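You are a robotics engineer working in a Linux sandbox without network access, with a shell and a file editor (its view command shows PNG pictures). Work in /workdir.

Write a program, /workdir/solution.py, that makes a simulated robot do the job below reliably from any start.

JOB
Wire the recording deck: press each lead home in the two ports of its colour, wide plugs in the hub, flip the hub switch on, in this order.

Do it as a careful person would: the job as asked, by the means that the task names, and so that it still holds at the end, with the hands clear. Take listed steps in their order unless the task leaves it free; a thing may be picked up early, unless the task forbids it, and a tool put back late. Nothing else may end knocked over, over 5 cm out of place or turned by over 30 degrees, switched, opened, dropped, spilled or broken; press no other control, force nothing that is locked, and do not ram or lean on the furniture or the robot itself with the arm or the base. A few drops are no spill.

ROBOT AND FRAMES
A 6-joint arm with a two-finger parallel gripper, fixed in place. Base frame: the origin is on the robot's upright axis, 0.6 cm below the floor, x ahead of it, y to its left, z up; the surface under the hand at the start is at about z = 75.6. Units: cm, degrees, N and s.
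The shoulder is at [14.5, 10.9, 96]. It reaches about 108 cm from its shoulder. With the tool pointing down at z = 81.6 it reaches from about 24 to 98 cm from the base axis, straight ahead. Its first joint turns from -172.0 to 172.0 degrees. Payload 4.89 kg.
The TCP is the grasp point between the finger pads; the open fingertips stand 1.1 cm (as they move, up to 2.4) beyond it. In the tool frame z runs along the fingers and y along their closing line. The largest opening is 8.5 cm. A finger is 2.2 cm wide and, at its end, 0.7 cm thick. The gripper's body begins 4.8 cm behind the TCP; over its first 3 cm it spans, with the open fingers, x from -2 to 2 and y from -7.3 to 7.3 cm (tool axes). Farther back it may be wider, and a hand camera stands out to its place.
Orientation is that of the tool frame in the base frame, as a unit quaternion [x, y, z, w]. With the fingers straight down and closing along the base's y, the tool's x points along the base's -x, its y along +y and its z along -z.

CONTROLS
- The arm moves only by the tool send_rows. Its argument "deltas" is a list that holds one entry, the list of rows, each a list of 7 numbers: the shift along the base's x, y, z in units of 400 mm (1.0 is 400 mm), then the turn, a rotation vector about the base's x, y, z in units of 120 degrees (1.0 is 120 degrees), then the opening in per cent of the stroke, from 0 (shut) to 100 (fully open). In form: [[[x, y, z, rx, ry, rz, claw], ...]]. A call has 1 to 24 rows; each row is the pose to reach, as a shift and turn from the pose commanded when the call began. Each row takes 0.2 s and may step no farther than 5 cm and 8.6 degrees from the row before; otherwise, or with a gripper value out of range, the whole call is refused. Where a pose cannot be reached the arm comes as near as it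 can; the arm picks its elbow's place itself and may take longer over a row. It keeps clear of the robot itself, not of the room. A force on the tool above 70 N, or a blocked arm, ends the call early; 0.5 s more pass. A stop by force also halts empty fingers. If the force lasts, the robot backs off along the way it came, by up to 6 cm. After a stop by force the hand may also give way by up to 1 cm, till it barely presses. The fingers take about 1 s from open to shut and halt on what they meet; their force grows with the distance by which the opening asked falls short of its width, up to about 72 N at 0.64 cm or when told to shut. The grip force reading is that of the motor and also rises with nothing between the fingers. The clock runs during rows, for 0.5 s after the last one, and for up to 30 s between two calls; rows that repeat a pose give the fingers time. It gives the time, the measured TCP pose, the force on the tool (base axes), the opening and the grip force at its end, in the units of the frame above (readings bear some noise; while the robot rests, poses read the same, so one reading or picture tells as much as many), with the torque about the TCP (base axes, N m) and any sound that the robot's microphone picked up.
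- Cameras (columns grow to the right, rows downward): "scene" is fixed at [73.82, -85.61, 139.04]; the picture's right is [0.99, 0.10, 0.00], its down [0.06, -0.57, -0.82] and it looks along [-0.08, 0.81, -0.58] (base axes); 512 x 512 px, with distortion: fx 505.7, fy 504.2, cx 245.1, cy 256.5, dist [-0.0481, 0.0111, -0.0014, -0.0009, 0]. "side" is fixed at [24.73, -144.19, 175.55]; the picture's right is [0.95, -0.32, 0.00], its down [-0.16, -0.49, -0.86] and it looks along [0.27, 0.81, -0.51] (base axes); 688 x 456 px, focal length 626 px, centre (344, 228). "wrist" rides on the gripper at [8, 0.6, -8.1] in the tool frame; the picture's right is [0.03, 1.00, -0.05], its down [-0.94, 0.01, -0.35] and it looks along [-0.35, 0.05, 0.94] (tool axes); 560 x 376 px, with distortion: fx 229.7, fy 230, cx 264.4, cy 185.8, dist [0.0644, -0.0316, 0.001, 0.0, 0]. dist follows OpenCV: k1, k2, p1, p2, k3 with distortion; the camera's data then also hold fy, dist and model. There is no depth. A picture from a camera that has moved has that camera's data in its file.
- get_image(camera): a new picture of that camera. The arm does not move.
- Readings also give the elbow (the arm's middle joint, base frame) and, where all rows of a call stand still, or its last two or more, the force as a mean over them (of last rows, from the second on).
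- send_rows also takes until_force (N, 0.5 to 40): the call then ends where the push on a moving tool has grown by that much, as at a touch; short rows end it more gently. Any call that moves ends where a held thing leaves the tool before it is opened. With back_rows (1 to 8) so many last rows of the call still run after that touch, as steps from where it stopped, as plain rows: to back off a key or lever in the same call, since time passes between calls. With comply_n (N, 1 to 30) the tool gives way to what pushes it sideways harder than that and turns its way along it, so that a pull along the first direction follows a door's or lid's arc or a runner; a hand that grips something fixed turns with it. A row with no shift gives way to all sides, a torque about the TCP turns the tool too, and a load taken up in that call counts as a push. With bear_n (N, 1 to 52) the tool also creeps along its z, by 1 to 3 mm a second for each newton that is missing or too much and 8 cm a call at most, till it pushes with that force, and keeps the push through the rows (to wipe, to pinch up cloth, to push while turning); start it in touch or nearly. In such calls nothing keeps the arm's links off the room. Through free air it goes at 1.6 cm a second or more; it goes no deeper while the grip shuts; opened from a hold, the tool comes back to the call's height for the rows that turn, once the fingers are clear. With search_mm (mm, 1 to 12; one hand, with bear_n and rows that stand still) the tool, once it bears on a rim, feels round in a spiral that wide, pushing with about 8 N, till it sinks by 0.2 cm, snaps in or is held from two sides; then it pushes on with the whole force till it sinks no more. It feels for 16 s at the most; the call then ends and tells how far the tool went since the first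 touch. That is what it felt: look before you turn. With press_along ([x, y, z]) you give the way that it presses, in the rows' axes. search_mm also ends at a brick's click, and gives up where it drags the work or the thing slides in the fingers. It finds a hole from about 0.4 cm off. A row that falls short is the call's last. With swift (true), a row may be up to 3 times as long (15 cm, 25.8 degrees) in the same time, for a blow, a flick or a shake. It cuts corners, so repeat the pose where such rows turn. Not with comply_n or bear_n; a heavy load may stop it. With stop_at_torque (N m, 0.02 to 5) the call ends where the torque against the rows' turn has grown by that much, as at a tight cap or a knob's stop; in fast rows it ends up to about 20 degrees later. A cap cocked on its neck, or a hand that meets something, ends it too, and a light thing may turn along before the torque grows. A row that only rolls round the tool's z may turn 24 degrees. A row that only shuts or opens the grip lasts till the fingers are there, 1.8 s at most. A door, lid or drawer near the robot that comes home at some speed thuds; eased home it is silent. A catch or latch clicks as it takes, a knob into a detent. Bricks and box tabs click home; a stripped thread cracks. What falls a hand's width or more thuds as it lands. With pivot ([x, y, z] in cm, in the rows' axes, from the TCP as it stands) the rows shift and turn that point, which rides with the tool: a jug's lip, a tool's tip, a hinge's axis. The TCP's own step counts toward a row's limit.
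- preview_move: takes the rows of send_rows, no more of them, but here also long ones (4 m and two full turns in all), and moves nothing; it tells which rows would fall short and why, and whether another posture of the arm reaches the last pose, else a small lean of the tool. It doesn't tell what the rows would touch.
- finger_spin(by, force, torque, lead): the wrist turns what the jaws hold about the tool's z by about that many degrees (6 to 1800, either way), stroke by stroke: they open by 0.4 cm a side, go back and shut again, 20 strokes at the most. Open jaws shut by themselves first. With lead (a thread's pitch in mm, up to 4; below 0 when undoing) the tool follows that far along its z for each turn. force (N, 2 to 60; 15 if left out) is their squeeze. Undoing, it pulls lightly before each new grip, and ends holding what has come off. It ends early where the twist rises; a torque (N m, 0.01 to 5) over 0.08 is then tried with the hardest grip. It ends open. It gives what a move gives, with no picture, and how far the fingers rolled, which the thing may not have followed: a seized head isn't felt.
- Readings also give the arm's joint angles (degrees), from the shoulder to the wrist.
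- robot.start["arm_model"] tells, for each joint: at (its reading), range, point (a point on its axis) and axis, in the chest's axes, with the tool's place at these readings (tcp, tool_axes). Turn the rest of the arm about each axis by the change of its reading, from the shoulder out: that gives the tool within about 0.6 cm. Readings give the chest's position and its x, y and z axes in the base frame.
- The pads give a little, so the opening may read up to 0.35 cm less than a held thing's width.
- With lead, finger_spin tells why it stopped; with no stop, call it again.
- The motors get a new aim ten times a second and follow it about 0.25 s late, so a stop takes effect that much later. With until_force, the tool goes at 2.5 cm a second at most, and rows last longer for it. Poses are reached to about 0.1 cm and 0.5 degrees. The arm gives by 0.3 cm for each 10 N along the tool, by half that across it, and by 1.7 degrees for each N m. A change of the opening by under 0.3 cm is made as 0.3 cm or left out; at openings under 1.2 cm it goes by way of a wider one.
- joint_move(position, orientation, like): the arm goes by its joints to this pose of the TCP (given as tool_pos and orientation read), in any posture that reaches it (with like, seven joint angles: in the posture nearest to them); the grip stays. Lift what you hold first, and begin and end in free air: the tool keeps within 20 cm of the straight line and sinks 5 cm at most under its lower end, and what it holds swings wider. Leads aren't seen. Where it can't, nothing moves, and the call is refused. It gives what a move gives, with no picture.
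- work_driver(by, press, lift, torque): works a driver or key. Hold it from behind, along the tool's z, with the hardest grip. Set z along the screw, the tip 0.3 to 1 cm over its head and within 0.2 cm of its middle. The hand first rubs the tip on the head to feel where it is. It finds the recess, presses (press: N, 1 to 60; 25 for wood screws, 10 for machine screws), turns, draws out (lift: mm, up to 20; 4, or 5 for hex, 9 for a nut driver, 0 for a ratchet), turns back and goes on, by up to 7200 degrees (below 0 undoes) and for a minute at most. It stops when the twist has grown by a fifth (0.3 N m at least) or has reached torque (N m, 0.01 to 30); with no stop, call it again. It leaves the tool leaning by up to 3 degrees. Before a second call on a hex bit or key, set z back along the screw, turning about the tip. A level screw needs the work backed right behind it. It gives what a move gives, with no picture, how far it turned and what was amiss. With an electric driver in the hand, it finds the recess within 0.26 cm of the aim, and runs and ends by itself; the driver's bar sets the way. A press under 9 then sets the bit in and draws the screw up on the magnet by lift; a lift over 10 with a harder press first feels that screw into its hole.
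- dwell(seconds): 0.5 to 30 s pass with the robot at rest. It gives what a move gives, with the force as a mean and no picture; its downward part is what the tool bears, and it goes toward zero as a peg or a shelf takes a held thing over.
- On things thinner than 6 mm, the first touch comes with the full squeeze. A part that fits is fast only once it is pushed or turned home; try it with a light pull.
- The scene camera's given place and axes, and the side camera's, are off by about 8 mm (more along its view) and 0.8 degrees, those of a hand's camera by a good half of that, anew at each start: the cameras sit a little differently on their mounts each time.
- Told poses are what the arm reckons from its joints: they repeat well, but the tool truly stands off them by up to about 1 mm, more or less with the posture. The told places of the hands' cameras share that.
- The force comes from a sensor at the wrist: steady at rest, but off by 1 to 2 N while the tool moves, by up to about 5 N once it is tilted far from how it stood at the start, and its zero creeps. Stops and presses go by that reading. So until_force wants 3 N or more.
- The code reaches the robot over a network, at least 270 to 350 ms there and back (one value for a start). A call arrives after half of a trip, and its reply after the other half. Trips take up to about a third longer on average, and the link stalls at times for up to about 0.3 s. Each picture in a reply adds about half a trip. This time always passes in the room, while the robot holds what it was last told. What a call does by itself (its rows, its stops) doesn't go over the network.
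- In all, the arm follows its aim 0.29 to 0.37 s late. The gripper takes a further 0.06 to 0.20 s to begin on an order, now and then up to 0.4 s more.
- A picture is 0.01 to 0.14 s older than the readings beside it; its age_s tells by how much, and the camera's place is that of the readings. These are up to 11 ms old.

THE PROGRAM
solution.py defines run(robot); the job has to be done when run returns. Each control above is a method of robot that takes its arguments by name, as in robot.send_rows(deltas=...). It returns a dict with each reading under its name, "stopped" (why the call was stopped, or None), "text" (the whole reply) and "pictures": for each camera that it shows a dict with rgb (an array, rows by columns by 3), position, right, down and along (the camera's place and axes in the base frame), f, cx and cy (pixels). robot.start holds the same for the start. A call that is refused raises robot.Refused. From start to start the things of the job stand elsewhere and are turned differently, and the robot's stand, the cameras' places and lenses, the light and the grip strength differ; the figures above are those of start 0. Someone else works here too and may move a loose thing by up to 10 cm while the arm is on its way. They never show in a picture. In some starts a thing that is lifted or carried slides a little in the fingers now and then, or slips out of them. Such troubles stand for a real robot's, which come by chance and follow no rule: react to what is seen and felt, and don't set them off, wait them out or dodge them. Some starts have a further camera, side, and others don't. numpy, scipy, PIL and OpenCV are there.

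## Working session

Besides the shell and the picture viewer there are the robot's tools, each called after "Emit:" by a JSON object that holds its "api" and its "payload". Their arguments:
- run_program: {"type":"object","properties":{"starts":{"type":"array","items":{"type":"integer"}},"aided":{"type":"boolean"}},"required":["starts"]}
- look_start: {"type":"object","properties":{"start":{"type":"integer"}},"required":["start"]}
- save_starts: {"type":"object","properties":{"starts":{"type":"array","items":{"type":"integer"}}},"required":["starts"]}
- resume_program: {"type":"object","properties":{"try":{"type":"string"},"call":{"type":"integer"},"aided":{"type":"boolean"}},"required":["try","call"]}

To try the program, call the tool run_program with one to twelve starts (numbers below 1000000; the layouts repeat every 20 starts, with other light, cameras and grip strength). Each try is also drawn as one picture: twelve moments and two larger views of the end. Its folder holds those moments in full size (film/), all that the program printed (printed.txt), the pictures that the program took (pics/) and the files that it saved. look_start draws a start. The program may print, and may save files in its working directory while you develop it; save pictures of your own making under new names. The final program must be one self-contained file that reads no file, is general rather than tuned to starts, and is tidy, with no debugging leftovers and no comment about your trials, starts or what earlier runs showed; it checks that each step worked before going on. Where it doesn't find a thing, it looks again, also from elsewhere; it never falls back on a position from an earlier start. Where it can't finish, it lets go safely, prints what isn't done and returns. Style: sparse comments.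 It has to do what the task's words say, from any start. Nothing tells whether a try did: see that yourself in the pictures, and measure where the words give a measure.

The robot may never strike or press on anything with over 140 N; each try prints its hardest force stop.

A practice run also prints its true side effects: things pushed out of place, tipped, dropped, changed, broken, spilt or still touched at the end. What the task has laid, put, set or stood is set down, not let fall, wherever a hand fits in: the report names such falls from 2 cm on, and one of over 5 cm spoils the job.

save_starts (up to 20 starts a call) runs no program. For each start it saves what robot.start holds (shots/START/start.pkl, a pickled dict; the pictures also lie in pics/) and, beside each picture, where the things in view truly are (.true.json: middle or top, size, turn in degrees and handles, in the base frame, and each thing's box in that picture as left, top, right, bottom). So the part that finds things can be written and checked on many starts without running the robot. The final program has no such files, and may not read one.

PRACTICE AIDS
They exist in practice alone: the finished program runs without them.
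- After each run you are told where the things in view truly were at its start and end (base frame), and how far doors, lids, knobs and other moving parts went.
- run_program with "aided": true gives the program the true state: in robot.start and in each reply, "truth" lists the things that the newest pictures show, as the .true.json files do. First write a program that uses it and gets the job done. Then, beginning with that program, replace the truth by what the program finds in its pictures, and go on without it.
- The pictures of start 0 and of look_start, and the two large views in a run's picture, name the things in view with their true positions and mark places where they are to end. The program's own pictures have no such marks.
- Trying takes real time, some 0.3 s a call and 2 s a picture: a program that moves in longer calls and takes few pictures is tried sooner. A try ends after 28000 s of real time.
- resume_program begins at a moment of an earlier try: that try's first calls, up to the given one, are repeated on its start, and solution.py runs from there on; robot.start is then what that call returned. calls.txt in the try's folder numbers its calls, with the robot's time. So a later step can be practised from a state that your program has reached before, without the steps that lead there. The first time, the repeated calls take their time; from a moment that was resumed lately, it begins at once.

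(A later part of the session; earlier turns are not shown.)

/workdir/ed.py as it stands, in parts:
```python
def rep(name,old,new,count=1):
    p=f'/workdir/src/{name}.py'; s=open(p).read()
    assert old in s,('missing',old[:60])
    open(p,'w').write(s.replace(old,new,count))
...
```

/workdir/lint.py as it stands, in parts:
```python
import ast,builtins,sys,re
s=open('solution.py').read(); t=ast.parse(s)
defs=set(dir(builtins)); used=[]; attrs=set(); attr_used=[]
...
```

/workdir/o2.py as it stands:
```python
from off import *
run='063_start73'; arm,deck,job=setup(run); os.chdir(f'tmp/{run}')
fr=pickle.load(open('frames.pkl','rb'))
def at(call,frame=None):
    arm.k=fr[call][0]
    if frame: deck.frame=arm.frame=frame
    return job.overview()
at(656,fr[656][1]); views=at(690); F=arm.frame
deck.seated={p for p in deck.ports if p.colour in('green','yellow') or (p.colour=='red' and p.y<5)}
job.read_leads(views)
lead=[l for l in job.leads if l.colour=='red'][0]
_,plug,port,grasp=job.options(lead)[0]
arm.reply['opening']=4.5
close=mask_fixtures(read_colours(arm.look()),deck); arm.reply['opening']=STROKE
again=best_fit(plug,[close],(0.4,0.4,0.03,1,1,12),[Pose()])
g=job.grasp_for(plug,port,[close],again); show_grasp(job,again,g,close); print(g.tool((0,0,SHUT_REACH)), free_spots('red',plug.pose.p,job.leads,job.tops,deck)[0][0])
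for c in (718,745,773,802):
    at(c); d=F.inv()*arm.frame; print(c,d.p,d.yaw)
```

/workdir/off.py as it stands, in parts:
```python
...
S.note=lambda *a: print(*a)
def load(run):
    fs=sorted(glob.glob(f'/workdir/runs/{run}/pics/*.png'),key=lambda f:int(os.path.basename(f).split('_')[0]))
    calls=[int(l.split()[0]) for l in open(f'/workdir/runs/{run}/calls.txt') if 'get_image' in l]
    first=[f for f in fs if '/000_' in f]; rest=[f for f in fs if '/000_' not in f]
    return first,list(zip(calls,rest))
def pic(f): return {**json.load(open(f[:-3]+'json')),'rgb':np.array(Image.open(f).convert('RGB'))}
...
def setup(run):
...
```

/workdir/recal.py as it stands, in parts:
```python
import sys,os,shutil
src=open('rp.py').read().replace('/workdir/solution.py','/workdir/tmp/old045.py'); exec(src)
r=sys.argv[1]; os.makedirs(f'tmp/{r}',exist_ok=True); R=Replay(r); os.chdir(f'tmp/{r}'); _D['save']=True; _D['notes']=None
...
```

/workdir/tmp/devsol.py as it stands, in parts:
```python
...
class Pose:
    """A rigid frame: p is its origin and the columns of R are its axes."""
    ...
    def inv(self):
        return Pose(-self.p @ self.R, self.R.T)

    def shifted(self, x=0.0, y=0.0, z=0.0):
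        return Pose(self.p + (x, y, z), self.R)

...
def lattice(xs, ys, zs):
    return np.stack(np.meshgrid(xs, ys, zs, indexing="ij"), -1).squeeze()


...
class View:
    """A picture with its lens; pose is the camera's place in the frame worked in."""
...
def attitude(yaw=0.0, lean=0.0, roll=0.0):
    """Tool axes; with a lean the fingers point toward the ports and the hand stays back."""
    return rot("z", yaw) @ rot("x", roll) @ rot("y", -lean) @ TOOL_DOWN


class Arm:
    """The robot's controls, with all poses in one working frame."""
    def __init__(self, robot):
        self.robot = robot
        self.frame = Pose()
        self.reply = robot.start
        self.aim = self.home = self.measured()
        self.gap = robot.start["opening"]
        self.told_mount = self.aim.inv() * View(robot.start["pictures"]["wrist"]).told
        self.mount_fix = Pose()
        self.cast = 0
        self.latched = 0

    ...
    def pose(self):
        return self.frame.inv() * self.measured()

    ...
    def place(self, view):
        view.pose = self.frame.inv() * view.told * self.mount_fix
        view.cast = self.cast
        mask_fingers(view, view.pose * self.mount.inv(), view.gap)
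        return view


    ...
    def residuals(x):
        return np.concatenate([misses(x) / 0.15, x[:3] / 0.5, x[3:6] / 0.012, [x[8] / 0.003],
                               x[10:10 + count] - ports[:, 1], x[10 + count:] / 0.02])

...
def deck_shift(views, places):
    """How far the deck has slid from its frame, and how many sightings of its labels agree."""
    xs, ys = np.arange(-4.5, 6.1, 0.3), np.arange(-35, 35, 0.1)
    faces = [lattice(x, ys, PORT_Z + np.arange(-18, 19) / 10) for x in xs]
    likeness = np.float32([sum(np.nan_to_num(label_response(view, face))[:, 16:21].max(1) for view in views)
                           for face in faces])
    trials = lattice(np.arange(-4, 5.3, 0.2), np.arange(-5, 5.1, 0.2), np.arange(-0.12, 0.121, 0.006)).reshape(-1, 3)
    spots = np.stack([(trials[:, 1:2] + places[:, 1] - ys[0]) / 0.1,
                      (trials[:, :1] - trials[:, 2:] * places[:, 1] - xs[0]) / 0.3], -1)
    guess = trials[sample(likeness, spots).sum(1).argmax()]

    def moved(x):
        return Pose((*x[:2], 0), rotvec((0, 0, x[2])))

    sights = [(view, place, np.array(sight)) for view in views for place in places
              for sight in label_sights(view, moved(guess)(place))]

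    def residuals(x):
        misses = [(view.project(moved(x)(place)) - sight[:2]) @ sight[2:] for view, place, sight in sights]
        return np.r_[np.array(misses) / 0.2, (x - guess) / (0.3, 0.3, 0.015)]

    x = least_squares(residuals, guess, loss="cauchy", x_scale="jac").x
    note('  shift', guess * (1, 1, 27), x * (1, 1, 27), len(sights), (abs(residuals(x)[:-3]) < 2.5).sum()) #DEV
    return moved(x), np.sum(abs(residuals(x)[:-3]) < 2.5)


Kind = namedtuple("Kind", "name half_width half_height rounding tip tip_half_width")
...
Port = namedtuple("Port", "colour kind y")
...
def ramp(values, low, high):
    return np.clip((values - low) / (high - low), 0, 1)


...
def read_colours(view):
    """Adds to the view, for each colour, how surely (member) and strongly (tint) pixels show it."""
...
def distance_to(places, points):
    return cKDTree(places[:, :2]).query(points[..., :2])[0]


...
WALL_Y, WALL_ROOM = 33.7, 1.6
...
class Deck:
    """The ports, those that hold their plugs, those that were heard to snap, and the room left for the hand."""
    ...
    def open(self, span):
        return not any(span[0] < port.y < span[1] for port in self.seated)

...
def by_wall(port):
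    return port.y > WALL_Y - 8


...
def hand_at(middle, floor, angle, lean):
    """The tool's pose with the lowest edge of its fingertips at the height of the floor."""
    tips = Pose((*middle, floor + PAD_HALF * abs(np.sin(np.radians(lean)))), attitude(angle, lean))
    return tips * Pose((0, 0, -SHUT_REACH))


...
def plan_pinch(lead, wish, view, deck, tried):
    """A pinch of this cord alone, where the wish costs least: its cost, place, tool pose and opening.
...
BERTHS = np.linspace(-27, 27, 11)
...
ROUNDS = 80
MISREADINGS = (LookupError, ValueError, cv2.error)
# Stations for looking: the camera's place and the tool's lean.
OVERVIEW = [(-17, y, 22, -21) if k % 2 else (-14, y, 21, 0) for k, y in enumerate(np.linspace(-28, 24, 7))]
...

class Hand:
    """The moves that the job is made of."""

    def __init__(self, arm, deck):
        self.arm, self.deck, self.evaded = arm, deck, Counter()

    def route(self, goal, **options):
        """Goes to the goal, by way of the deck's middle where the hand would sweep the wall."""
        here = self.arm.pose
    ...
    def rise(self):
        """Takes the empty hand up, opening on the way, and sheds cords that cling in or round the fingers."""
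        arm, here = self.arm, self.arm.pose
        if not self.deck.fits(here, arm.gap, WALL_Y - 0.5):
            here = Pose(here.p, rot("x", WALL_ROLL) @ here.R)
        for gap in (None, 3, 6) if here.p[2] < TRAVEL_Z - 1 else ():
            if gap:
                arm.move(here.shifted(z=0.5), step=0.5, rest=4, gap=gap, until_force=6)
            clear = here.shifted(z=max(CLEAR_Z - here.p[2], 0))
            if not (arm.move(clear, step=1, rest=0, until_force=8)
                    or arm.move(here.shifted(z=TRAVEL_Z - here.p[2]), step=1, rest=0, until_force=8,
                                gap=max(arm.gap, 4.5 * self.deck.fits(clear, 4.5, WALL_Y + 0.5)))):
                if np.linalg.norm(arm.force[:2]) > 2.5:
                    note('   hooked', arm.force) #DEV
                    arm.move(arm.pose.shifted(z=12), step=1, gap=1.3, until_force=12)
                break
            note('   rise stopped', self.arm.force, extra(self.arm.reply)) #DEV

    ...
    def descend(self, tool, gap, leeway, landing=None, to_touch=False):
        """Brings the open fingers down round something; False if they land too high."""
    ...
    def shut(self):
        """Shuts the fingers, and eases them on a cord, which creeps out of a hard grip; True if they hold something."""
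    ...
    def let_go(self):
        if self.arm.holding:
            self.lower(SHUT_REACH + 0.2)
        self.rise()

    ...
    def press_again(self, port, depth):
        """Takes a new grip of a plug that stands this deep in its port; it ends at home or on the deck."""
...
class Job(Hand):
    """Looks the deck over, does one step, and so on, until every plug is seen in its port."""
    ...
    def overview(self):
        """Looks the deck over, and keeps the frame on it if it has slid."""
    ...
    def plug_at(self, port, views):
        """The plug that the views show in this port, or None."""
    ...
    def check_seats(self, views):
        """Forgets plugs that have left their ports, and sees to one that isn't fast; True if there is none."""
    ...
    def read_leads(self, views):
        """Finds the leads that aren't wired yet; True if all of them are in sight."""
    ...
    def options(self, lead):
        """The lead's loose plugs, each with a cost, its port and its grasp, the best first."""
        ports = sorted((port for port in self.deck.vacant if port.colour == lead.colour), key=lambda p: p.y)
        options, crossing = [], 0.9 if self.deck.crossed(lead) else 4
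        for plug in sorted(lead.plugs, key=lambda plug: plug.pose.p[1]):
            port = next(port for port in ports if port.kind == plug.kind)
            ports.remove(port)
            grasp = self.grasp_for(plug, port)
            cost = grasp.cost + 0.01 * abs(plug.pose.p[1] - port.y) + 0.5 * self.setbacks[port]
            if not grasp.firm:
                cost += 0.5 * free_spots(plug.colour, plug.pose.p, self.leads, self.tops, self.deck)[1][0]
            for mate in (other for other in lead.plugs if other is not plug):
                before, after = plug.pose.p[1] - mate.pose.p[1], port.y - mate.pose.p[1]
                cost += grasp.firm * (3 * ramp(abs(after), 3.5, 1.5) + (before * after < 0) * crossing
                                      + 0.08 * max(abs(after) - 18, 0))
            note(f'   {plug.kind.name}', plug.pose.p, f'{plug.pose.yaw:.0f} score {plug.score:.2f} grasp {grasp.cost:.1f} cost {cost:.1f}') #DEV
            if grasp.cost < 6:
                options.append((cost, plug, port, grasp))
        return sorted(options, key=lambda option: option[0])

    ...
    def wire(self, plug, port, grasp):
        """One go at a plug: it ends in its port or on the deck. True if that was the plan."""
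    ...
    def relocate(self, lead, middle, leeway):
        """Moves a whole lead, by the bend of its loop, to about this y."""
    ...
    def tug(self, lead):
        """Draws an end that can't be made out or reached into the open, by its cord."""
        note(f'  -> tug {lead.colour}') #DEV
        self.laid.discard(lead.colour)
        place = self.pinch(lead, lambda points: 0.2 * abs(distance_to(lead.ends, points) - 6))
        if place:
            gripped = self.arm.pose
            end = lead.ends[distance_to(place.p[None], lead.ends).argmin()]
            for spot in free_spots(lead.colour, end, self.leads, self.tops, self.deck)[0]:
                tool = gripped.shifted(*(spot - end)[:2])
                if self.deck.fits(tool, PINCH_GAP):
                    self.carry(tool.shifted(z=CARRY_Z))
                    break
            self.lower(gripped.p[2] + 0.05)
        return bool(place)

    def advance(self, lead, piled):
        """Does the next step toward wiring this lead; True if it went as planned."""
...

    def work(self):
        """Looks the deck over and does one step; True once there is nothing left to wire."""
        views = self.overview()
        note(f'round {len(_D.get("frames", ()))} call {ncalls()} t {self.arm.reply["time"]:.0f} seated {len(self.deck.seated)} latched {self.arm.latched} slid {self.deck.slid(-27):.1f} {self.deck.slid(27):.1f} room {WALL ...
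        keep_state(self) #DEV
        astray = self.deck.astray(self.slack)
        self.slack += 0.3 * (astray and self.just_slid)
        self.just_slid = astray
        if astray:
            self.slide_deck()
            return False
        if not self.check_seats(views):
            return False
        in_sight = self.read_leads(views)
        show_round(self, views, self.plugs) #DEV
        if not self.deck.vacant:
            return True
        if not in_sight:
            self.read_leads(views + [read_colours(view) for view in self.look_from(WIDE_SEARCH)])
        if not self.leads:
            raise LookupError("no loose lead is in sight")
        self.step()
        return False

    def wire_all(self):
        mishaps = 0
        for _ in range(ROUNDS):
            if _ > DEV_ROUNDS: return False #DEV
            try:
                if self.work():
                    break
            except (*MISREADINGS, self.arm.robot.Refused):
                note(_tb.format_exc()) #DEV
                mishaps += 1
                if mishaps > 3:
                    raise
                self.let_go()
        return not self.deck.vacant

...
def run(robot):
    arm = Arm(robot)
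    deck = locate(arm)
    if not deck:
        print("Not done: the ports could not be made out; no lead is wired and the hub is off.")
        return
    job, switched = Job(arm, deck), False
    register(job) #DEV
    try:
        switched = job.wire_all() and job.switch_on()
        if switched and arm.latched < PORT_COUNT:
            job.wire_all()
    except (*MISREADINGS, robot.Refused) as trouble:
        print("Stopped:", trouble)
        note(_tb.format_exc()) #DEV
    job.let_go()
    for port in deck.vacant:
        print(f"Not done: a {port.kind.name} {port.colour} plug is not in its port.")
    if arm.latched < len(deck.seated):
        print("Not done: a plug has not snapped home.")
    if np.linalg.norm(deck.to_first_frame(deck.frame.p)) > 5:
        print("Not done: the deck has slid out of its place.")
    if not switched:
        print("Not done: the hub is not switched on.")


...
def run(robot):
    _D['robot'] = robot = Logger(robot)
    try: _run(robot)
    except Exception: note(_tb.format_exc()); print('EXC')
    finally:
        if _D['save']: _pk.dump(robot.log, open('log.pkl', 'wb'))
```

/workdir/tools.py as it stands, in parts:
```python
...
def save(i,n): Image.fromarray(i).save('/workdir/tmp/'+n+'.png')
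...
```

```bash
cd /workdir && sed -i 's/^def load(run):/S._true=lambda p:""\ndef load(run):/' off.py && python o2.py; cp tmp/063_start73/d0693_grasp.jpg tmp/g.jpg; python -c "
from PIL import Image
Image.open('/workdir/tmp/g.jpg').resize((750,750)).save('/workdir/tmp/a.png')"; grep -h "grasp cost" runs/057*/notes.txt runs/059*/notes.txt runs/060*/notes.txt | awk '$3>2.9' | cut -c1-110 | sort -k3 -n | tail -40
```

```text
  shift [0. 0. 0.] [0. 0. 0.] 39 34
  shift [0. 0. 0.] [0. 0. 0.] 34 13
   narrow [-4.17  4.97  0.45] -17 score 0.73 grasp 5.3 cost 5.9
   grasp cost 5.81 firm True body True gap 2.77 PART [-1.6 -1.7  1. ] [-0.44 -0.05  0.22] skew 12 lean 8 z 0.45 
[-4.62  5.06  0.22] [-8.   -2.25  0.  ]
  shift [ 0.2  -0.8  -0.32] [ 0.23 -0.74 -0.09] 29 17
718 [ 0.23 -0.74  0.  ] -0.19115653801624025
  shift [0.  0.8 0. ] [-0.01  0.78  0.01] 39 23
745 [0.22 0.04 0.  ] -0.17255915066355698
  shift [ 0.  -0.8  0. ] [ 0.01 -0.78  0.  ] 28 16
773 [ 0.22 -0.74  0.  ] -0.16268687090575806
  shift [0. 0. 0.] [ 0.  0. -0.] 34 20
802 [ 0.22 -0.74  0.  ] -0.16268687090575806
   grasp cost 2.94 firm False body True gap 2.34 [ 1.75 -0.    0.11] skew -0 lean 2 z 0.45 
   grasp cost 2.95 firm False body False gap 1.57 [-2.9   0.03  0.22] skew 4 lean 8 z 0.55 
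   grasp cost 2.97 firm False body True gap 2.34 [1.75 0.   0.11] skew -0 lean 2 z 0.45 
   grasp cost 2.97 firm False body True gap 2.74 PART [0.1 1.5 1. ] [-1.75 -0.    0.22] skew 0 lean 8 z 0.46 
   grasp cost 3.01 firm False body False gap 1.35 [-3.71  0.07  0.22] skew 4 lean 8 z 0.55 
   grasp cost 3.03 firm False body False gap 1.34 [-4.5   0.05  0.22] skew -0 lean 8 z 0.55 
   grasp cost 3.03 firm False body True gap 2.34 [ 1.75 -0.    0.11] skew -0 lean 2 z 0.45 
   grasp cost 3.04 firm False body False gap 1.44 [-4.5   0.    0.22] skew -0 lean 8 z 0.45 
   grasp cost 3.06 firm False body False gap 1.62 [-4.49 -0.    0.22] skew 4 lean 8 z 0.45 
   grasp cost 3.06 firm True body True gap 3.27 [-0.38  0.15  0.11] skew -25 lean 2 z 0.70 
   grasp cost 3.07 firm False body False gap 1.66 [-4.45  0.37  0.22] skew -3 lean 8 z 0.66 
   grasp cost 3.07 firm False body False gap 1.72 [-4.5   0.06  0.22] skew -4 lean 8 z 0.45 
   grasp cost 3.07 firm False body True gap 2.34 [ 1.75 -0.    0.11] skew -0 lean 2 z 0.66 
   grasp cost 3.09 firm False body False gap 1.62 [-4.48 -0.06  0.22] skew 8 lean 8 z 0.82 
   grasp cost 3.10 firm False body False gap 1.63 [-5.26  0.15  0.22] skew 7 lean 8 z 0.45 
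   grasp cost 3.10 firm False body False gap 1.63 [-5.27  0.02  0.22] skew 8 lean 8 z 0.45 
   grasp cost 3.10 firm False body False gap 1.63 [-5.27 -0.21  0.22] skew 13 lean 8 z 0.45 
   grasp cost 3.10 firm False body True gap 2.34 [ 1.75 -0.    0.11] skew 0 lean 2 z 0.45 
   grasp cost 3.12 firm False body False gap 1.67 [-5.24  0.35  0.22] skew 1 lean 8 z 0.45 
   grasp cost 3.12 firm False body False gap 1.83 [-5.23 -0.21  0.22] skew 12 lean 8 z 0.77 
   grasp cost 3.13 firm False body False gap 1.50 [-5.65 -1.34  0.22] skew 45 lean 8 z 0.66 
   grasp cost 3.14 firm False body False gap 1.47 [-5.65 -1.25  0.22] skew 45 lean 8 z 0.67 
   grasp cost 3.14 firm False body False gap 1.52 [-5.97  0.26  0.22] skew 15 lean 8 z 0.81 
   grasp cost 3.15 firm False body True gap 2.14 PART [-0.9 -0.2  1.2] [ 1.3  -0.05  0.22] skew -0 lean 8 z 0.
   grasp cost 3.16 firm False body False gap 1.54 [-6.01  0.24  0.22] skew 13 lean 8 z 0.66 
   grasp cost 3.16 firm False body False gap 1.62 [-6.    0.31  0.22] skew 14 lean 8 z 0.45 
   grasp cost 3.17 firm False body False gap 1.44 [-6.27 -1.69  0.22] skew 44 lean 8 z 0.66 
   grasp cost 3.17 firm False body False gap 1.62 [-6.    0.2   0.22] skew 13 lean 8 z 0.45 
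   grasp cost 3.17 firm False body False gap 1.62 [-6.    0.2   0.22] skew 13 lean 8 z 0.45 
   grasp cost 3.17 firm False body True gap 3.71 PART [-1.5 -2.3  1. ] [ 0.25 -0.1   0.22] skew -25 lean 8 z 0
   grasp cost 3.19 firm False body False gap 1.66 [-6.73 -0.21  0.22] skew 22 lean 8 z 0.64 
   grasp cost 3.21 firm False body False gap 1.72 [-4.43  0.01  0.22] skew 14 lean 8 z 0.68 
   grasp cost 3.25 firm False body False gap 1.47 [-7.69  0.18  0.22] skew -0 lean 8 z 0.55 
   grasp cost 3.25 firm False body False gap 1.68 [-3.7  -0.12  0.22] skew 0 lean 8 z 0.76 
   grasp cost 3.26 firm False body False gap 1.07 [-3.71  0.13  0.22] skew 4 lean 8 z 0.55 
   grasp cost 3.49 firm False body True gap 3.08 PART [-1.5 -1.1  1. ] [ 1.59 -0.35  0.11] skew -25 lean 2 z 0
   grasp cost 3.76 firm False body True gap 2.30 [ 1.25 -0.24  0.51] skew -12 lean 2 z 0.43 
   grasp cost 5.17 firm False body True gap 2.74 PART [-0.6 -2.   1. ] [1.3  0.   0.11] skew 0 lean 2 z 0.45 
```

View /workdir/tmp/a.png

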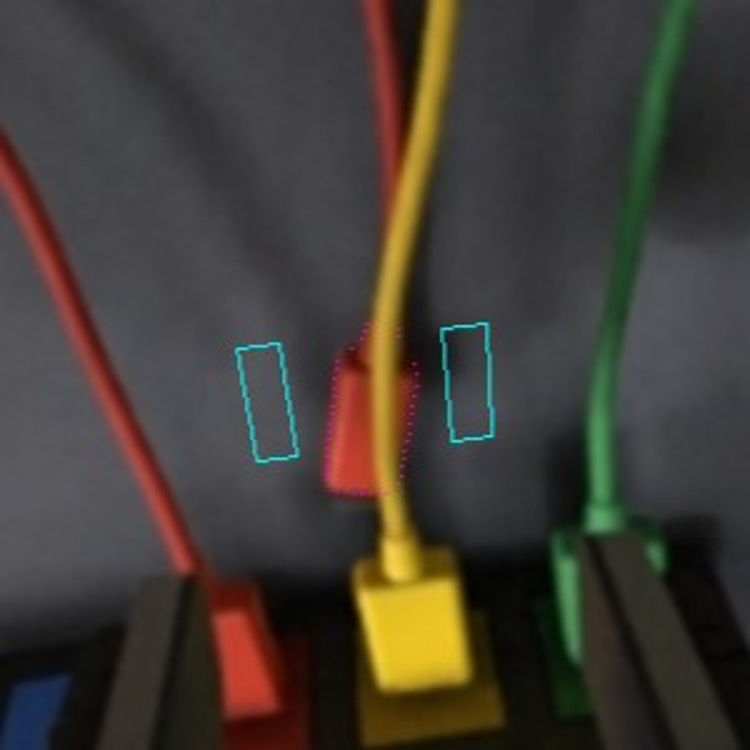

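```bash
cd /workdir && python - <<'EOF'
from ed import *
rep('f_grasp','    return port.y > WALL_Y - 8','    return int(port.y > WALL_Y - 8)')
rep('d_ports','''    xs, ys = np.arange(-4.5, 6.1, 0.3), np.arange(-35, 35, 0.1)
''','''    xs, ys = np.arange(-4.5, 6.1, 0.3), np.arange(-39, 39, 0.1)
''')
rep('d_ports','''    trials = lattice(np.arange(-4, 5.3, 0.2), np.arange(-5, 5.1, 0.2), np.arange(-0.12, 0.121, 0.006)).reshape(-1, 3)
''','''    trials = lattice(np.arange(-4, 5.3, 0.2), np.arange(-10, 10.1, 0.2), np.arange(-0.12, 0.121, 0.006)).reshape(-1, 3)
''')
rep('g_job','''            if grasp.cost < 6:
''','''            if grasp.cost < min(4.5 + 0.5 * self.setbacks[lead.colour], 6):
''')
rep('g_job','MISREADINGS = (LookupError, ValueError, cv2.error)\n','')
rep('g_job','except (*MISREADINGS, self.arm.robot.Refused):','except Exception:')
rep('g_job','except (*MISREADINGS, robot.Refused) as trouble:','except Exception as trouble:')
EOF
cat src/[a-h]_*.py src/dev.py > tmp/devsol.py
cat > o3.py <<'EOF'
from off import *
run='063_start73'; arm,deck,job=setup(run); os.chdir(f'tmp/{run}')
fr=pickle.load(open('frames.pkl','rb'))
def at(call,frame=None):
    arm.k=fr[call][0]
    if frame: deck.frame=arm.frame=frame
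    return job.overview()
at(656,fr[656][1]); views=at(690); F=arm.frame
seated={p for p in deck.ports if p.colour in('green','yellow') or (p.colour=='red' and p.y<5)}
deck.seated=set(seated)
job.read_leads(views)
lead=[l for l in job.leads if l.colour=='red'][0]
print(job.options(lead))
wish=lambda points: 0.2 * abs(distance_to(lead.ends, points) - 6)
print('tug at',lead.cord[wish(lead.cord).argmin()])
near=min(views,key=lambda v:abs(v.pose.p[1]-5))
c,pl,tool,gap=plan_pinch(lead,wish,near,deck,[]); print(c,pl.p,gap)
for c in (718,745):
    views=at(c); d=F.inv()*arm.frame; print(c,d.p,d.yaw)
    for lat in (4,5):
        arm.latched=lat; print(lat,[(p.colour,round(p.y),(q:=job.plug_at(p,views)) and round(q.pose.p[0]+1.35,2)) for p in seated])
EOF
python o3.py; grep -h -B12 -A14 "grasp cost 5.17" runs/0[56]*/notes.txt | cut -c1-140 | tail -20
```

```text
  shift [ 0. -0.  0.] [ 0. -0.  0.] 39 34
  shift [ 0. -0.  0.] [ 0. -0.  0.] 34 13
   narrow [-4.17  4.97  0.45] -17 score 0.73 grasp 5.3 cost 5.9
[]
tug at [-10.    6.3   0.3]
0.35532654599647895 [-10.65   0.66   0.  ] 1.6
  shift [0.2 6.  0. ] [ 0.24  6.04 -0.09] 31 29
718 [0.24 6.04 0.  ] -0.18047245353286911
   seat yellow 5.1 [-0.28  0.26  0.16] 0.77 [0.99 0.99 0.99]
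   seat green 14.5 [-0.18 -0.02  0.01] 0.71 [0.99 0.99 0.99]
4 [('yellow', 5, np.float64(-0.28)), ('red', 2, np.float64(-0.1)), ('green', 9, np.float64(-0.05)), ('yellow', 21, np.float64(-0.12)), ('green', 15, np.float64(-0.18))]
   seat yellow 5.1 [-0.28  0.26  0.16] 0.77 [0.99 0.99 0.99]
   seat green 14.5 [-0.18 -0.02  0.01] 0.71 [0.99 0.99 0.99]
5 [('yellow', 5, np.float64(-0.28)), ('red', 2, np.float64(-0.1)), ('green', 9, np.float64(-0.05)), ('yellow', 21, np.float64(-0.12)), ('green', 15, np.float64(-0.18))]
  shift [ 0. -0.  0.] [-0. -0. -0.] 38 33
745 [0.24 6.04 0.  ] -0.18047245353289448
   seat yellow 5.1 [-0.31  0.23  0.09] 0.84 [0.99 0.99 0.99]
   seat yellow 21.0 [-0.18 -0.1  -0.07] 0.88 [0.99 0.99 0.5 ]
   seat green 14.5 [-0.22 -0.01 -0.  ] 0.75 [0.99 0.99 0.99]
4 [('yellow', 5, np.float64(-0.31)), ('red', 2, np.float64(-0.1)), ('green', 9, np.float64(-0.07)), ('yellow', 21, np.float64(-0.18)), ('green', 15, np.float64(-0.22))]
   seat yellow 5.1 [-0.31  0.23  0.09] 0.84 [0.99 0.99 0.99]
   seat yellow 21.0 [-0.18 -0.1  -0.07] 0.88 [0.99 0.99 0.5 ]
   seat green 14.5 [-0.22 -0.01 -0.  ] 0.75 [0.99 0.99 0.99]
5 [('yellow', 5, np.float64(-0.31)), ('red', 2, np.float64(-0.1)), ('green', 9, np.float64(-0.07)), ('yellow', 21, np.float64(-0.18)), ('green', 15, np.float64(-0.22))]
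  plan 0.0 R[3,8]2
   wide [-6.86  5.69  0.45] -14 score 0.58 grasp 4.8 cost 5.1
   narrow [-8.17  7.55  0.7 ] 23 score 0.61 grasp 6.9 cost 7.8
  -> wide red to 1.7
   close [-0.01 -0.04 -0.  ] -1 0.44
   grasp cost 5.17 firm False body True gap 2.74 PART [-0.6 -2.   1. ] [1.3  0.   0.11] skew 0 lean 2 z 0.45 
   landed [-0.04  0.06 -0.03] 
   landed [-0.05 -0.04  0.73] ['stopped in row 4: the force on the tool changed by as much a']
   FAILED
  shift [0. 0. 0.] [-0.  0.  0.] 30 20
round 23 call 790 t 1590 seated 10 latched 10 slid 2.1 -0.5 room 1.8
  plan 0.0 R[5,10]1
   wide [-6.65  6.55  0.45] -23 score 0.77 grasp 2.7 cost 3.3
  -> move red [-22.5  -1.5]
   pinch 0.1 [-24.6   8.7] [-24.49   8.49   0.  ] -6 84
   landed [ 0.04  0.   -0.03] ['stopped in row 3: the force on the tool changed by as much a']
   shut 0.29 46.1 
   eased 0.32 7.2 
   up 0.32 [ 1.29  1.11 -1.7 ] flip False 
   laid [ 0.02 -0.04 -0.  ] 0.32 123.5 
```

```bash
cd /workdir && python - <<'EOF'
from ed import *
rep('d_ports','''    x = least_squares(residuals, guess, loss="cauchy", x_scale="jac").x
''','''    x = guess + least_squares(lambda change: residuals(guess + change), np.zeros(3), loss="cauchy", x_scale="jac").x
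''')
rep('g_job','''        """Draws an end that can't be made out or reached into the open, by its cord."""
''','''        """Draws an end that can't be made out or reached into the open, by the loose side of its cord."""
        def wish(points):
            on_tail = sum(ramp(distance_to(tail, points), 3.5, 2) for tail in tails)
            return 0.2 * abs(distance_to(lead.ends, points) - 6) + 3 * on_tail

        tails = [lattice(np.arange(-20, -2), port.y, 0) for port in self.deck.seated if port.colour == lead.colour]
''')
rep('g_job','''self.pinch(lead, lambda points: 0.2 * abs(distance_to(lead.ends, points) - 6))''','self.pinch(lead, wish)')
EOF
cat src/[a-h]_*.py src/dev.py > tmp/devsol.py
sed -i 's/^wish=lambda.*/tail=lattice(np.arange(-20,-2),1.7,0); wish=lambda points: 0.2 * abs(distance_to(lead.ends, points) - 6)+3*ramp(distance_to(tail, points), 3.5, 2)/' o3.py
python o3.py | grep -v "seat \|np.float"
./build.sh final && python lint.py
cat > fz.py <<'EOF'
import sys,random,traceback,pickle,json,time,ast
import off
import numpy as np, solution as S
from solution import *
run_='063_start73'; fa,fdeck,fjob=off.setup(run_)
fr=pickle.load(open(f'tmp/{run_}/frames.pkl','rb'))
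P=lambda p:Pose(p.p,p.R)
pics={c:[off.pic(f) for _,f in fa.q[fr[c][0]:fr[c][0]+7]] for c in (99,264,690)}
hit=set()
mon=sys.monitoring; mon.use_tool_id(1,'c')
def line(code,n):
    if code.co_filename.endswith('/solution.py'): hit.add(n)
    return mon.DISABLE
mon.register_callback(1,mon.events.LINE,line); mon.set_events(1,mon.events.LINE)
class R:
    class Refused(Exception): pass
    def __init__(s,pose,pic): s.pose=pose; s.pic=pic; s.open=8.52; s.start={**s.reply(),'pictures':{'wrist':pic}}
    def reply(s,stopped=None):
        f=np.random.randn(3)*random.choice([.5,.5,5,15])
        return dict(time=0,tool_pos=s.pose.p.tolist(),orientation=Rotation.from_matrix(s.pose.R).as_quat().tolist(),force=f.tolist(),opening=s.open,gripper_force=80.,stopped=stopped,text='',heard=random.choice([None]*25+['a snap','a pop']))
    def send_rows(s,deltas,**k):
        json.dumps([deltas,k]); r=np.array(deltas[0]); assert 1<=len(r)<=24
        d=np.diff(np.vstack([np.zeros(7),r]),axis=0); Q=Rotation.from_rotvec(np.vstack([np.zeros(3),r[:,3:6]])*120,degrees=True)
        if np.linalg.norm(d[:,:3],axis=1).max()*40>5 or np.degrees((Q[1:]*Q[:-1].inv()).magnitude().max())>8.6: raise s.Refused(f'step {np.linalg.norm(d[:,:3],axis=1).max()*40:.1f} {np.degrees((Q[1:]*Q[:-1].inv()).magnitude().max()):.0f}')
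        stop=random.choice(['force','held thing left the tool']) if random.random()<(.25 if 'until_force' in k else .02) else None
        e=r[random.randrange(len(r))] if stop else r[-1]
        s.pose=Pose(s.pose.p+e[:3]*40,Rotation.from_rotvec(e[3:6]*120,degrees=True).as_matrix()@s.pose.R)
        g=e[6]*.0852
        if g>.2: s.open=g; s.was=False
        elif not getattr(s,'was',0): s.open=random.choice([0,.2,.9,1.3,1.3,1.3,1.7,1.7,1.2,1.9]); s.was=True
        return s.reply(stop)
    def get_image(s,camera): return {'pictures':{camera:s.pic}}
errs={}
for c,seated in ((99,lambda p:False),(264,lambda p:p.colour=='green' and p.y>10),(690,lambda p:p.colour in('green','yellow') or (p.colour=='red' and p.y<5))):
    F=P(fr[c][1]); ports=[Port(p.colour,Kind(*p.kind),p.y) for p in fdeck.ports]
    def fresh():
        arm=Arm(R(F*Pose((-9,random.uniform(-20,27),random.choice([2.5,12])),attitude()),pics[c][4])); arm.frame=F; arm.told_mount=P(fa.told_mount); arm.mount_fix=P(fa.mount_fix); arm.cast=2
        deck=Deck(F,ports); deck.seated={p for p in ports if seated(p)}; deck.snapped=set(deck.seated); arm.latched=len(deck.seated)-random.choice([0,1])
        return arm,deck,Job(arm,deck)
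    arm,deck,job=fresh(); views=[]
    for p in pics[c]: v=View(p); v.gap=8.52; views.append(read_colours(arm.place(v)))
    job.read_leads(views); base=job
    opts=[o for l in job.leads for o in job.options(l)]
    t0=time.time()
    while time.time()-t0<35:
        arm,deck,job=fresh(); job.views,job.tops,job.plugs,job.leads=base.views,base.tops,base.plugs,base.leads
        _,plug,port,grasp=random.choice(opts); lead=random.choice(job.leads); job.twists[plug.colour]=random.choice([0,1])
        fast=random.random()<.93
        if fast:
            g=grasp._replace(landing=grasp.tool.shifted(0,1,1) if random.random()<.3 else None,firm=random.random()<.8)
            job.pick=lambda *a:(plug,g) if job.descend(g.tool,g.gap,9,g.landing) and job.shut() else None
            job.held=lambda p,h:h if random.random()<.9 else None
            def pinch(l,w):
                pl=Pose(l.cord[w(l.cord).argmin()]); w(pl.p[:2]); return pl if job.descend(pl*hand_at((0,0),0,90,0),1.5,9) and job.shut() else None
            job.pinch=pinch; job.overview=lambda:views; job.find_slider=lambda:random.choice([None,np.array([3,0.,6.8]),np.array([3,-3.,6.8])])
            job.options=lambda l:[o for o in opts if o[1].colour==l.colour]
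            if random.random()<.3: job.laid.add(lead.colour); lead=lead._replace(plugs=lead.plugs[:1])
        acts=[lambda:job.wire(plug,port,grasp)]*6+[lambda:job.tug(lead),lambda:job.relocate(lead,random.choice(BERTHS),3),job.slide_deck,lambda:job.press_again(random.choice(ports),np.float64(-random.random())),lambda:job.advance(lead,True)]+([job.switch_on] if fast else [lambda:job.check_seats(views),job.step])
        try: random.choice(acts)(); job.let_go()
        except Exception as e:
            t=traceback.format_exc(); errs.setdefault(str([f.lineno for f in traceback.extract_tb(e.__traceback__) if 'solution' in f.filename][-3:]),[]).append(t)
for k,v in errs.items(): print(len(v),k,'\n'.join(l for l in v[0].split('\n')[-16:] if '^^' not in l))
src=open('solution.py').read().split('\n'); first=src.index('class Hand:'); last=src.index('    def work(self):')
for n in ast.walk(ast.parse('\n'.join(src))):
    if isinstance(n,ast.stmt) and first<n.lineno<last and n.lineno not in hit and not isinstance(n,(ast.FunctionDef,ast.ClassDef)) and '"""' not in src[n.lineno-1]: print('miss',n.lineno,src[n.lineno-1].strip()[:70])
EOF
python fz.py
```

```text
  shift [ 0. -0.  0.] [ 0.01 -0.01  0.02] 39 34
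  shift [ 0. -0.  0.] [ 0.15  0.01 -0.07] 32 28
   narrow [-4.34  4.96  0.45] -17 score 0.73 grasp 5.3 cost 6.0
[]
tug at [-10.2   6.1   0.3]
0.8440063549668507 [-13.68   6.21   0.  ] 1.25
  shift [0. 6. 0.] [ 0.07  6.04 -0.04] 31 29
718 [0.07 6.04 0.  ] -0.08738767662665921
  shift [ 0. -0.  0.] [-0.01  0.    0.01] 38 33
745 [0.06 6.04 0.  ] -0.07677344339329352
1874 solution.py
undefined set() set()
unused ['__mul__', '__call__', 'run']
long []
miss 1503 arm, deck = self.arm, self.deck
miss 1504 places = lattice(0, [port.y for port in deck.ports], PORT_Z)
miss 1505 for glance in (None, *GLANCES, None):
miss 1515 raise LookupError("the deck is out of sight")
miss 1538 port = max(doubts, key=doubts.get)
miss 1539 self.shifts[port] += 1
miss 1540 self.press_again(port, depths[port])
miss 1541 return False
miss 1295 stations = stations[::-1]
miss 1506 views = self.look_from(OVERVIEW)
miss 1507 shift, agreeing = deck_shift(views, places)
miss 1508 if agreeing >= 4:
miss 1586 return None
miss 1509 deck.frame = arm.frame = arm.frame * shift
miss 1510 if agreeing >= 9 or abs(shift(places) - places).max() < 0.3:
miss 1512 elif glance:
miss 1511 return [read_colours(arm.place(view)) for view in views]
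miss 1513 rough = sight_deck(arm, glance)
miss 1514 deck.frame = arm.frame = rough.shifted(z=arm.frame.p[2] - rough.p[2])
```

```bash
cd /workdir && rm -rf src_064 && cp -r src src_064 && cp solution.py tmp/final_064.py
```

```text
(no output)
```

Emit:
{"api": "run_program", "payload": {"starts": [78,79,80,81,82,93]}}

```text
start 78: the program ran to its end; ended at 1952 s after 974 calls; force stops 0; side effects: none; picture: runs/064_start78/film.png
truly, at the start (base frame, cm): red lead middle [64.1, -13.7, 76.3]; wide red plug middle [75.0, -13.5, 76.5], turned -118.0 degrees; narrow red plug middle [74.1, -18.7, 76.5], turned -94.0 degrees; yellow lead middle [65.3, 16.0, 76.3]; wide yellow plug middle [75.5, 15.8, 76.5], turned -106.0 degrees; narrow yellow plug middle [76.2, 13.0, 76.5], turned -100.0 degrees; green lead middle [53.5, -31.5, 76.3]; wide green plug middle [62.4, -30.4, 76.5], turned -126.0 degrees; narrow green plug middle [64.9, -36.3, 76.5], turned -95.0 degrees; white lead middle [63.6, -2.1, 76.3]; wide white plug middle [73.3, -0.4, 76.5], turned -120.0 degrees; narrow white plug middle [75.1, -4.4, 76.5], turned -86.0 degrees; orange lead middle [58.7, -23.2, 76.3]; round orange plug middle [67.2, -22.5, 76.6], turned -118.0 degrees; round orange plug middle [70.8, -29.3, 76.6], turned -112.0 degrees; blue lead middle [65.3, 5.1, 76.3]
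truly, at the end (base frame, cm): red lead middle [69.9, 3.4, 77.9]; wide red plug middle [76.6, -10.2, 78.4], turned 80.0 degrees; narrow red plug middle [80.5, 15.0, 78.4], turned 90.0 degrees; yellow lead middle [68.3, 2.3, 77.4]; wide yellow plug middle [77.2, -6.8, 78.4], turned 79.0 degrees; narrow yellow plug middle [79.5, 8.7, 78.4], turned 86.0 degrees; green lead middle [67.6, 1.8, 77.2]; wide green plug middle [77.7, -3.5, 78.4], turned 81.0 degrees; narrow green plug middle [78.5, 2.7, 78.4], turned 74.0 degrees; white lead middle [63.7, -21.5, 77.0]; wide white plug middle [74.7, -20.0, 78.4], turned -106.0 degrees; narrow white plug middle [73.9, -26.2, 78.4], turned -99.0 degrees; orange lead middle [64.2, -22.6, 77.3]; round orange plug middle [75.8, -17.0, 78.5], turned -99.0 degrees; round orange plug middle [73.3, -32.2, 78.5], turned -99.0 degrees; blue lead middle [65.4, -24.8, 77.4]

start 79: the program ran to its end; ended at 1828 s after 877 calls; force stops 0; side effects: none; picture: runs/064_start79/film.png
truly, at the start (base frame, cm): red lead middle [67.4, 4.8, 76.8]; wide red plug middle [78.6, 9.2, 77.0], turned -86.0 degrees; narrow red plug middle [77.7, 1.6, 77.0], turned -71.0 degrees; yellow lead middle [70.0, 41.7, 76.7]; wide yellow plug middle [80.7, 41.0, 77.0], turned -127.0 degrees; narrow yellow plug middle [80.0, 37.8, 77.0], turned -94.0 degrees; green lead middle [68.0, -11.9, 76.9]; wide green plug middle [76.8, -9.8, 77.0], turned -130.0 degrees; narrow green plug middle [79.7, -17.0, 77.0], turned -107.0 degrees; white lead middle [68.1, 15.7, 76.8]; wide white plug middle [80.0, 17.9, 77.0], turned -89.0 degrees; narrow white plug middle [77.8, 12.2, 77.0], turned -80.0 degrees; orange lead middle [69.4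, -5.1, 76.8]; round orange plug middle [79.2, -0.8, 77.1], turned -88.0 degrees; round orange plug middle [81.4, -4.9, 77.1], turned -73.0 degrees; blue lead middle [69.8, 24.6, 76.8]
truly, at the end (base frame, cm): red lead middle [73.8, 24.8, 78.5]; wide red plug middle [82.8, 12.5, 78.9], turned 90.0 degrees; narrow red plug middle [82.0, 38.1, 78.9], turned 96.0 degrees; yellow lead middle [72.3, 24.1, 78.0]; wide yellow plug middle [82.7, 15.9, 78.9], turned 91.0 degrees; narrow yellow plug middle [82.2, 31.7, 78.9], turned 94.0 degrees; green lead middle [72.0, 23.9, 77.8]; wide green plug middle [82.6, 19.2, 78.9], turned 91.0 degrees; narrow green plug middle [82.4, 25.3, 78.9], turned 91.0 degrees; white lead middle [72.4, -0.6, 77.5]; wide white plug middle [83.1, 2.2, 78.9], turned -89.0 degrees; narrow white plug middle [83.1, -3.8, 78.9], turned -88.0 degrees; orange lead middle [73.4, -1.0, 77.8]; round orange plug middle [83.3, 5.6, 78.9], turned -88.0 degrees; round orange plug middle [83.6, -9.8, 78.9], turned -88.0 degrees; blue lead middle [74.5, -3.7, 78.1]

start 80: the program ran to its end; ended at 2566 s after 1214 calls; force stops 1, the hardest at 86 N; side effects: none; picture: runs/064_start80/film.png
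truly, at the start (base frame, cm): red lead middle [72.8, -19.7, 77.0]; wide red plug middle [82.8, -25.1, 77.2], turned -98.0 degrees; narrow red plug middle [78.8, -27.8, 77.2], turned -124.0 degrees; yellow lead middle [81.8, 14.7, 77.0]; wide yellow plug middle [90.8, 8.1, 77.2], turned -145.0 degrees; narrow yellow plug middle [88.7, 6.7, 77.2], turned -130.0 degrees; green lead middle [64.2, -41.4, 77.2]; wide green plug middle [71.7, -40.7, 77.2], turned -110.0 degrees; narrow green plug middle [75.8, -40.3, 77.3], turned -120.0 degrees; white lead middle [75.3, -12.3, 77.1]; wide white plug middle [85.8, -14.2, 77.2], turned -56.0 degrees; narrow white plug middle [85.0, -9.6, 77.2], turned -81.0 degrees; orange lead middle [69.1, -27.2, 77.1]; round orange plug middle [80.2, -31.1, 77.3], turned -111.0 degrees; round orange plug middle [77.8, -33.3, 77.3], turned -106.0 degrees; blue lead middle [73.6, -2.6, 77.0]
truly, at the end (base frame, cm): red lead middle [79.5, -3.2, 78.6]; wide red plug middle [85.3, -17.1, 79.2], turned 75.0 degrees; narrow red plug middle [91.0, 7.7, 79.2], turned 86.0 degrees; yellow lead middle [78.1, -3.0, 78.2]; wide yellow plug middle [86.1, -13.8, 79.2], turned 76.0 degrees; narrow yellow plug middle [89.6, 1.6, 79.2], turned 77.0 degrees; green lead middle [77.8, -3.5, 78.0]; wide green plug middle [86.9, -10.5, 79.2], turned 76.0 degrees; narrow green plug middle [88.1, -4.7, 79.2], turned 77.0 degrees; white lead middle [72.7, -27.7, 77.9]; wide white plug middle [82.9, -27.1, 79.2], turned 77.0 degrees; narrow white plug middle [81.4, -32.9, 79.2], turned 76.0 degrees; orange lead middle [72.1, -28.3, 77.9]; round orange plug middle [84.0, -23.8, 79.2], turned -103.0 degrees; round orange plug middle [80.4, -38.8, 79.2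], turned -104.0 degrees; blue lead middle [73.1, -30.8, 78.3]

start 81: the program ran to its end; ended at 2674 s after 1273 calls; force stops 0; side effects: none; picture: runs/064_start81/film.png
truly, at the start (base frame, cm): red lead middle [60.0, -14.6, 75.7]; wide red plug middle [71.0, -14.4, 75.9], turned -97.0 degrees; narrow red plug middle [70.4, -18.6, 75.9], turned -97.0 degrees; yellow lead middle [65.3, 18.4, 75.7]; wide yellow plug middle [76.2, 17.3, 75.9], turned -106.0 degrees; narrow yellow plug middle [75.3, 14.5, 75.9], turned -118.0 degrees; green lead middle [60.8, -29.8, 76.0]; wide green plug middle [71.4, -36.1, 75.9], turned -122.0 degrees; narrow green plug middle [64.4, -39.5, 75.9], turned -139.0 degrees; white lead middle [64.3, -5.4, 75.7]; wide white plug middle [75.2, -5.2, 75.9], turned -111.0 degrees; narrow white plug middle [74.2, -11.3, 75.9], turned -122.0 degrees; orange lead middle [58.5, -25.1, 75.7]; round orange plug middle [71.3, -23.5, 76.0], turned -91.0 degrees; round orange plug middle [67.6, -29.7, 76.0], turned -99.0 degrees; blue lead middle [64.7, 0.5, 75.8]
truly, at the end (base frame, cm): red lead middle [69.5, 1.1, 77.3]; wide red plug middle [76.7, -12.5, 77.8], turned 79.0 degrees; narrow red plug middle [79.6, 12.9, 77.8], turned 90.0 degrees; yellow lead middle [67.9, 0.4, 76.9]; wide yellow plug middle [77.1, -9.1, 77.8], turned 81.0 degrees; narrow yellow plug middle [78.8, 6.4, 77.8], turned 89.0 degrees; green lead middle [67.2, -1.2, 76.6]; wide green plug middle [77.5, -5.7, 77.8], turned 81.0 degrees; narrow green plug middle [78.1, 0.2, 77.8], turned 83.0 degrees; white lead middle [70.8, -18.2, 76.9]; wide white plug middle [75.5, -22.6, 77.8], turned -100.0 degrees; narrow white plug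 middle [74.7, -28.6, 77.8], turned -101.0 degrees; orange lead middle [67.3, -22.6, 76.8]; round orange plug middle [76.2, -19.4, 77.8], turned -96.0 degrees; round orange plug middle [74.4, -34.7, 77.9], turned -97.0 degrees; blue lead middle [67.6, -27.8, 76.8]

start 82: the program ran to its end; ended at 1665 s after 810 calls; force stops 0; side effects: none; picture: runs/064_start82/film.png
truly, at the start (base frame, cm): red lead middle [72.7, -12.0, 76.0]; wide red plug middle [82.4, -5.8, 76.2], turned -56.0 degrees; narrow red plug middle [81.9, -8.4, 76.2], turned -44.0 degrees; yellow lead middle [75.0, 16.9, 76.0]; wide yellow plug middle [85.8, 20.1, 76.2], turned -77.0 degrees; narrow yellow plug middle [85.7, 15.8, 76.2], turned -94.0 degrees; green lead middle [67.7, -32.0, 76.0]; wide green plug middle [78.6, -28.3, 76.2], turned -66.0 degrees; narrow green plug middle [78.1, -36.6, 76.2], turned -101.0 degrees; white lead middle [69.7, 0.0, 76.0]; wide white plug middle [80.4, -2.1, 76.2], turned -110.0 degrees; narrow white plug middle [79.8, -4.0, 76.2], turned -99.0 degrees; orange lead middle [66.3, -20.8, 76.0]; round orange plug middle [80.1, -21.2, 76.3], turned -108.0 degrees; round orange plug middle [71.3, -25.0, 76.3], turned -60.0 degrees; blue lead middle [72.9, 5.6, 76.1]
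truly, at the end (base frame, cm): red lead middle [76.7, 6.3, 77.7]; wide red plug middle [83.4, -7.6, 78.1], turned 80.0 degrees; narrow red plug middle [87.1, 17.9, 78.1], turned 83.0 degrees; yellow lead middle [74.9, 5.1, 77.2]; wide yellow plug middle [83.9, -4.2, 78.1], turned 81.0 degrees; narrow yellow plug middle [86.2, 11.5, 78.1], turned 82.0 degrees; green lead middle [74.3, 4.1, 77.0]; wide green plug middle [84.4, -0.8, 78.1], turned 81.0 degrees; narrow green plug middle [85.2, 5.1, 78.1], turned 81.0 degrees; white lead middle [70.7, -19.1, 76.7]; wide white plug middle [81.9, -17.7, 78.1], turned -99.0 degrees; narrow white plug middle [80.9, -23.6, 78.1], turned -99.0 degrees; orange lead middle [71.2, -20.7, 76.9]; round orange plug middle [82.6, -14.4, 78.1], turned -99.0 degrees; round orange plug middle [80.3, -29.6, 78.1], turned -99.0 degrees; blue lead middle [72.4, -22.3, 77.3]

start 93: the program ran to its end; ended at 1695 s after 812 calls; force stops 0; side effects: none; picture: runs/064_start93/film.png
truly, at the start (base frame, cm): red lead middle [65.6, 4.6, 76.6]; wide red plug middle [77.1, 7.3, 76.8], turned -92.0 degrees; narrow red plug middle [75.6, 0.8, 76.8], turned -82.0 degrees; yellow lead middle [61.8, 33.2, 76.6]; wide yellow plug middle [72.3, 35.6, 76.8], turned -92.0 degrees; narrow yellow plug middle [72.7, 33.4, 76.8], turned -83.0 degrees; green lead middle [62.4, -9.1, 76.7]; wide green plug middle [74.7, -6.7, 76.8], turned -109.0 degrees; narrow green plug middle [70.0, -18.3, 76.8], turned -130.0 degrees; white lead middle [64.5, 15.2, 76.6]; wide white plug middle [76.0, 18.4, 76.8], turned -83.0 degrees; narrow white plug middle [74.0, 15.8, 76.8], turned -63.0 degrees; orange lead middle [67.1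, -8.3, 76.6]; round orange plug middle [75.8, -2.2, 76.9], turned -81.0 degrees; round orange plug middle [78.7, -6.4, 76.9], turned -50.0 degrees; blue lead middle [64.0, 26.8, 76.6]
truly, at the end (base frame, cm): red lead middle [68.9, 22.7, 77.8]; wide red plug middle [78.8, 11.0, 78.8], turned 94.0 degrees; narrow red plug middle [76.1, 36.5, 78.8], turned 101.0 degrees; yellow lead middle [67.4, 21.2, 77.9]; wide yellow plug middle [78.4, 14.4, 78.8], turned 95.0 degrees; narrow yellow plug middle [76.8, 30.1, 78.8], turned 97.0 degrees; green lead middle [67.3, 21.1, 77.3]; wide green plug middle [78.1, 17.7, 78.7], turned 96.0 degrees; narrow green plug middle [77.4, 23.7, 78.7], turned 95.0 degrees; white lead middle [69.3, -3.3, 77.4]; wide white plug middle [79.8, 0.8, 78.7], turned -84.0 degrees; narrow white plug middle [80.2, -5.2, 78.7], turned -84.0 degrees; orange lead middle [70.0, -3.8, 77.5]; round orange plug middle [79.7, 4.2, 78.8], turned -84.0 degrees; round orange plug middle [81.1, -11.1, 78.8], turned -84.0 degrees; blue lead middle [71.6, -5.9, 77.8]
```

```bash
cd /workdir && cat > fin.py <<'EOF'
import sys,glob,os,cv2,numpy as np
from PIL import Image
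tiles=[]
for d in sorted(sum((glob.glob(f'runs/{a}') for a in sys.argv[1:]),[])):
    print(d,repr(open(d+'/printed.txt').read()[-200:]))
    fs=sorted(glob.glob(d+'/pics/*_wrist.png'),key=lambda f:int(os.path.basename(f).split('_')[0]))
    import json
    two=fs[-2:]; J=[json.load(open(f[:-3]+'json')) for f in two]
    f=two[int(np.dot(np.array(J[1]['position'])-J[0]['position'],J[0]['right'])<0)]
    im=np.array(Image.open(f).convert('RGB')).astype(float); im=np.uint8(255*np.clip(im/np.percentile(im,99),0,1)**.7)
    cv2.putText(im,d.split('_')[-1],(5,20),0,.7,(255,255,0),2); tiles.append(im)
while len(tiles)%3: tiles.append(0*tiles[0])
Image.fromarray(np.vstack([np.hstack(tiles[i:i+3]) for i in range(0,len(tiles),3)])).save('tmp/a.png')
EOF
python fin.py '064_*'
```

```text
runs/064_start78 ''
runs/064_start79 ''
runs/064_start80 ''
runs/064_start81 ''
runs/064_start82 ''
runs/064_start93 ''
```

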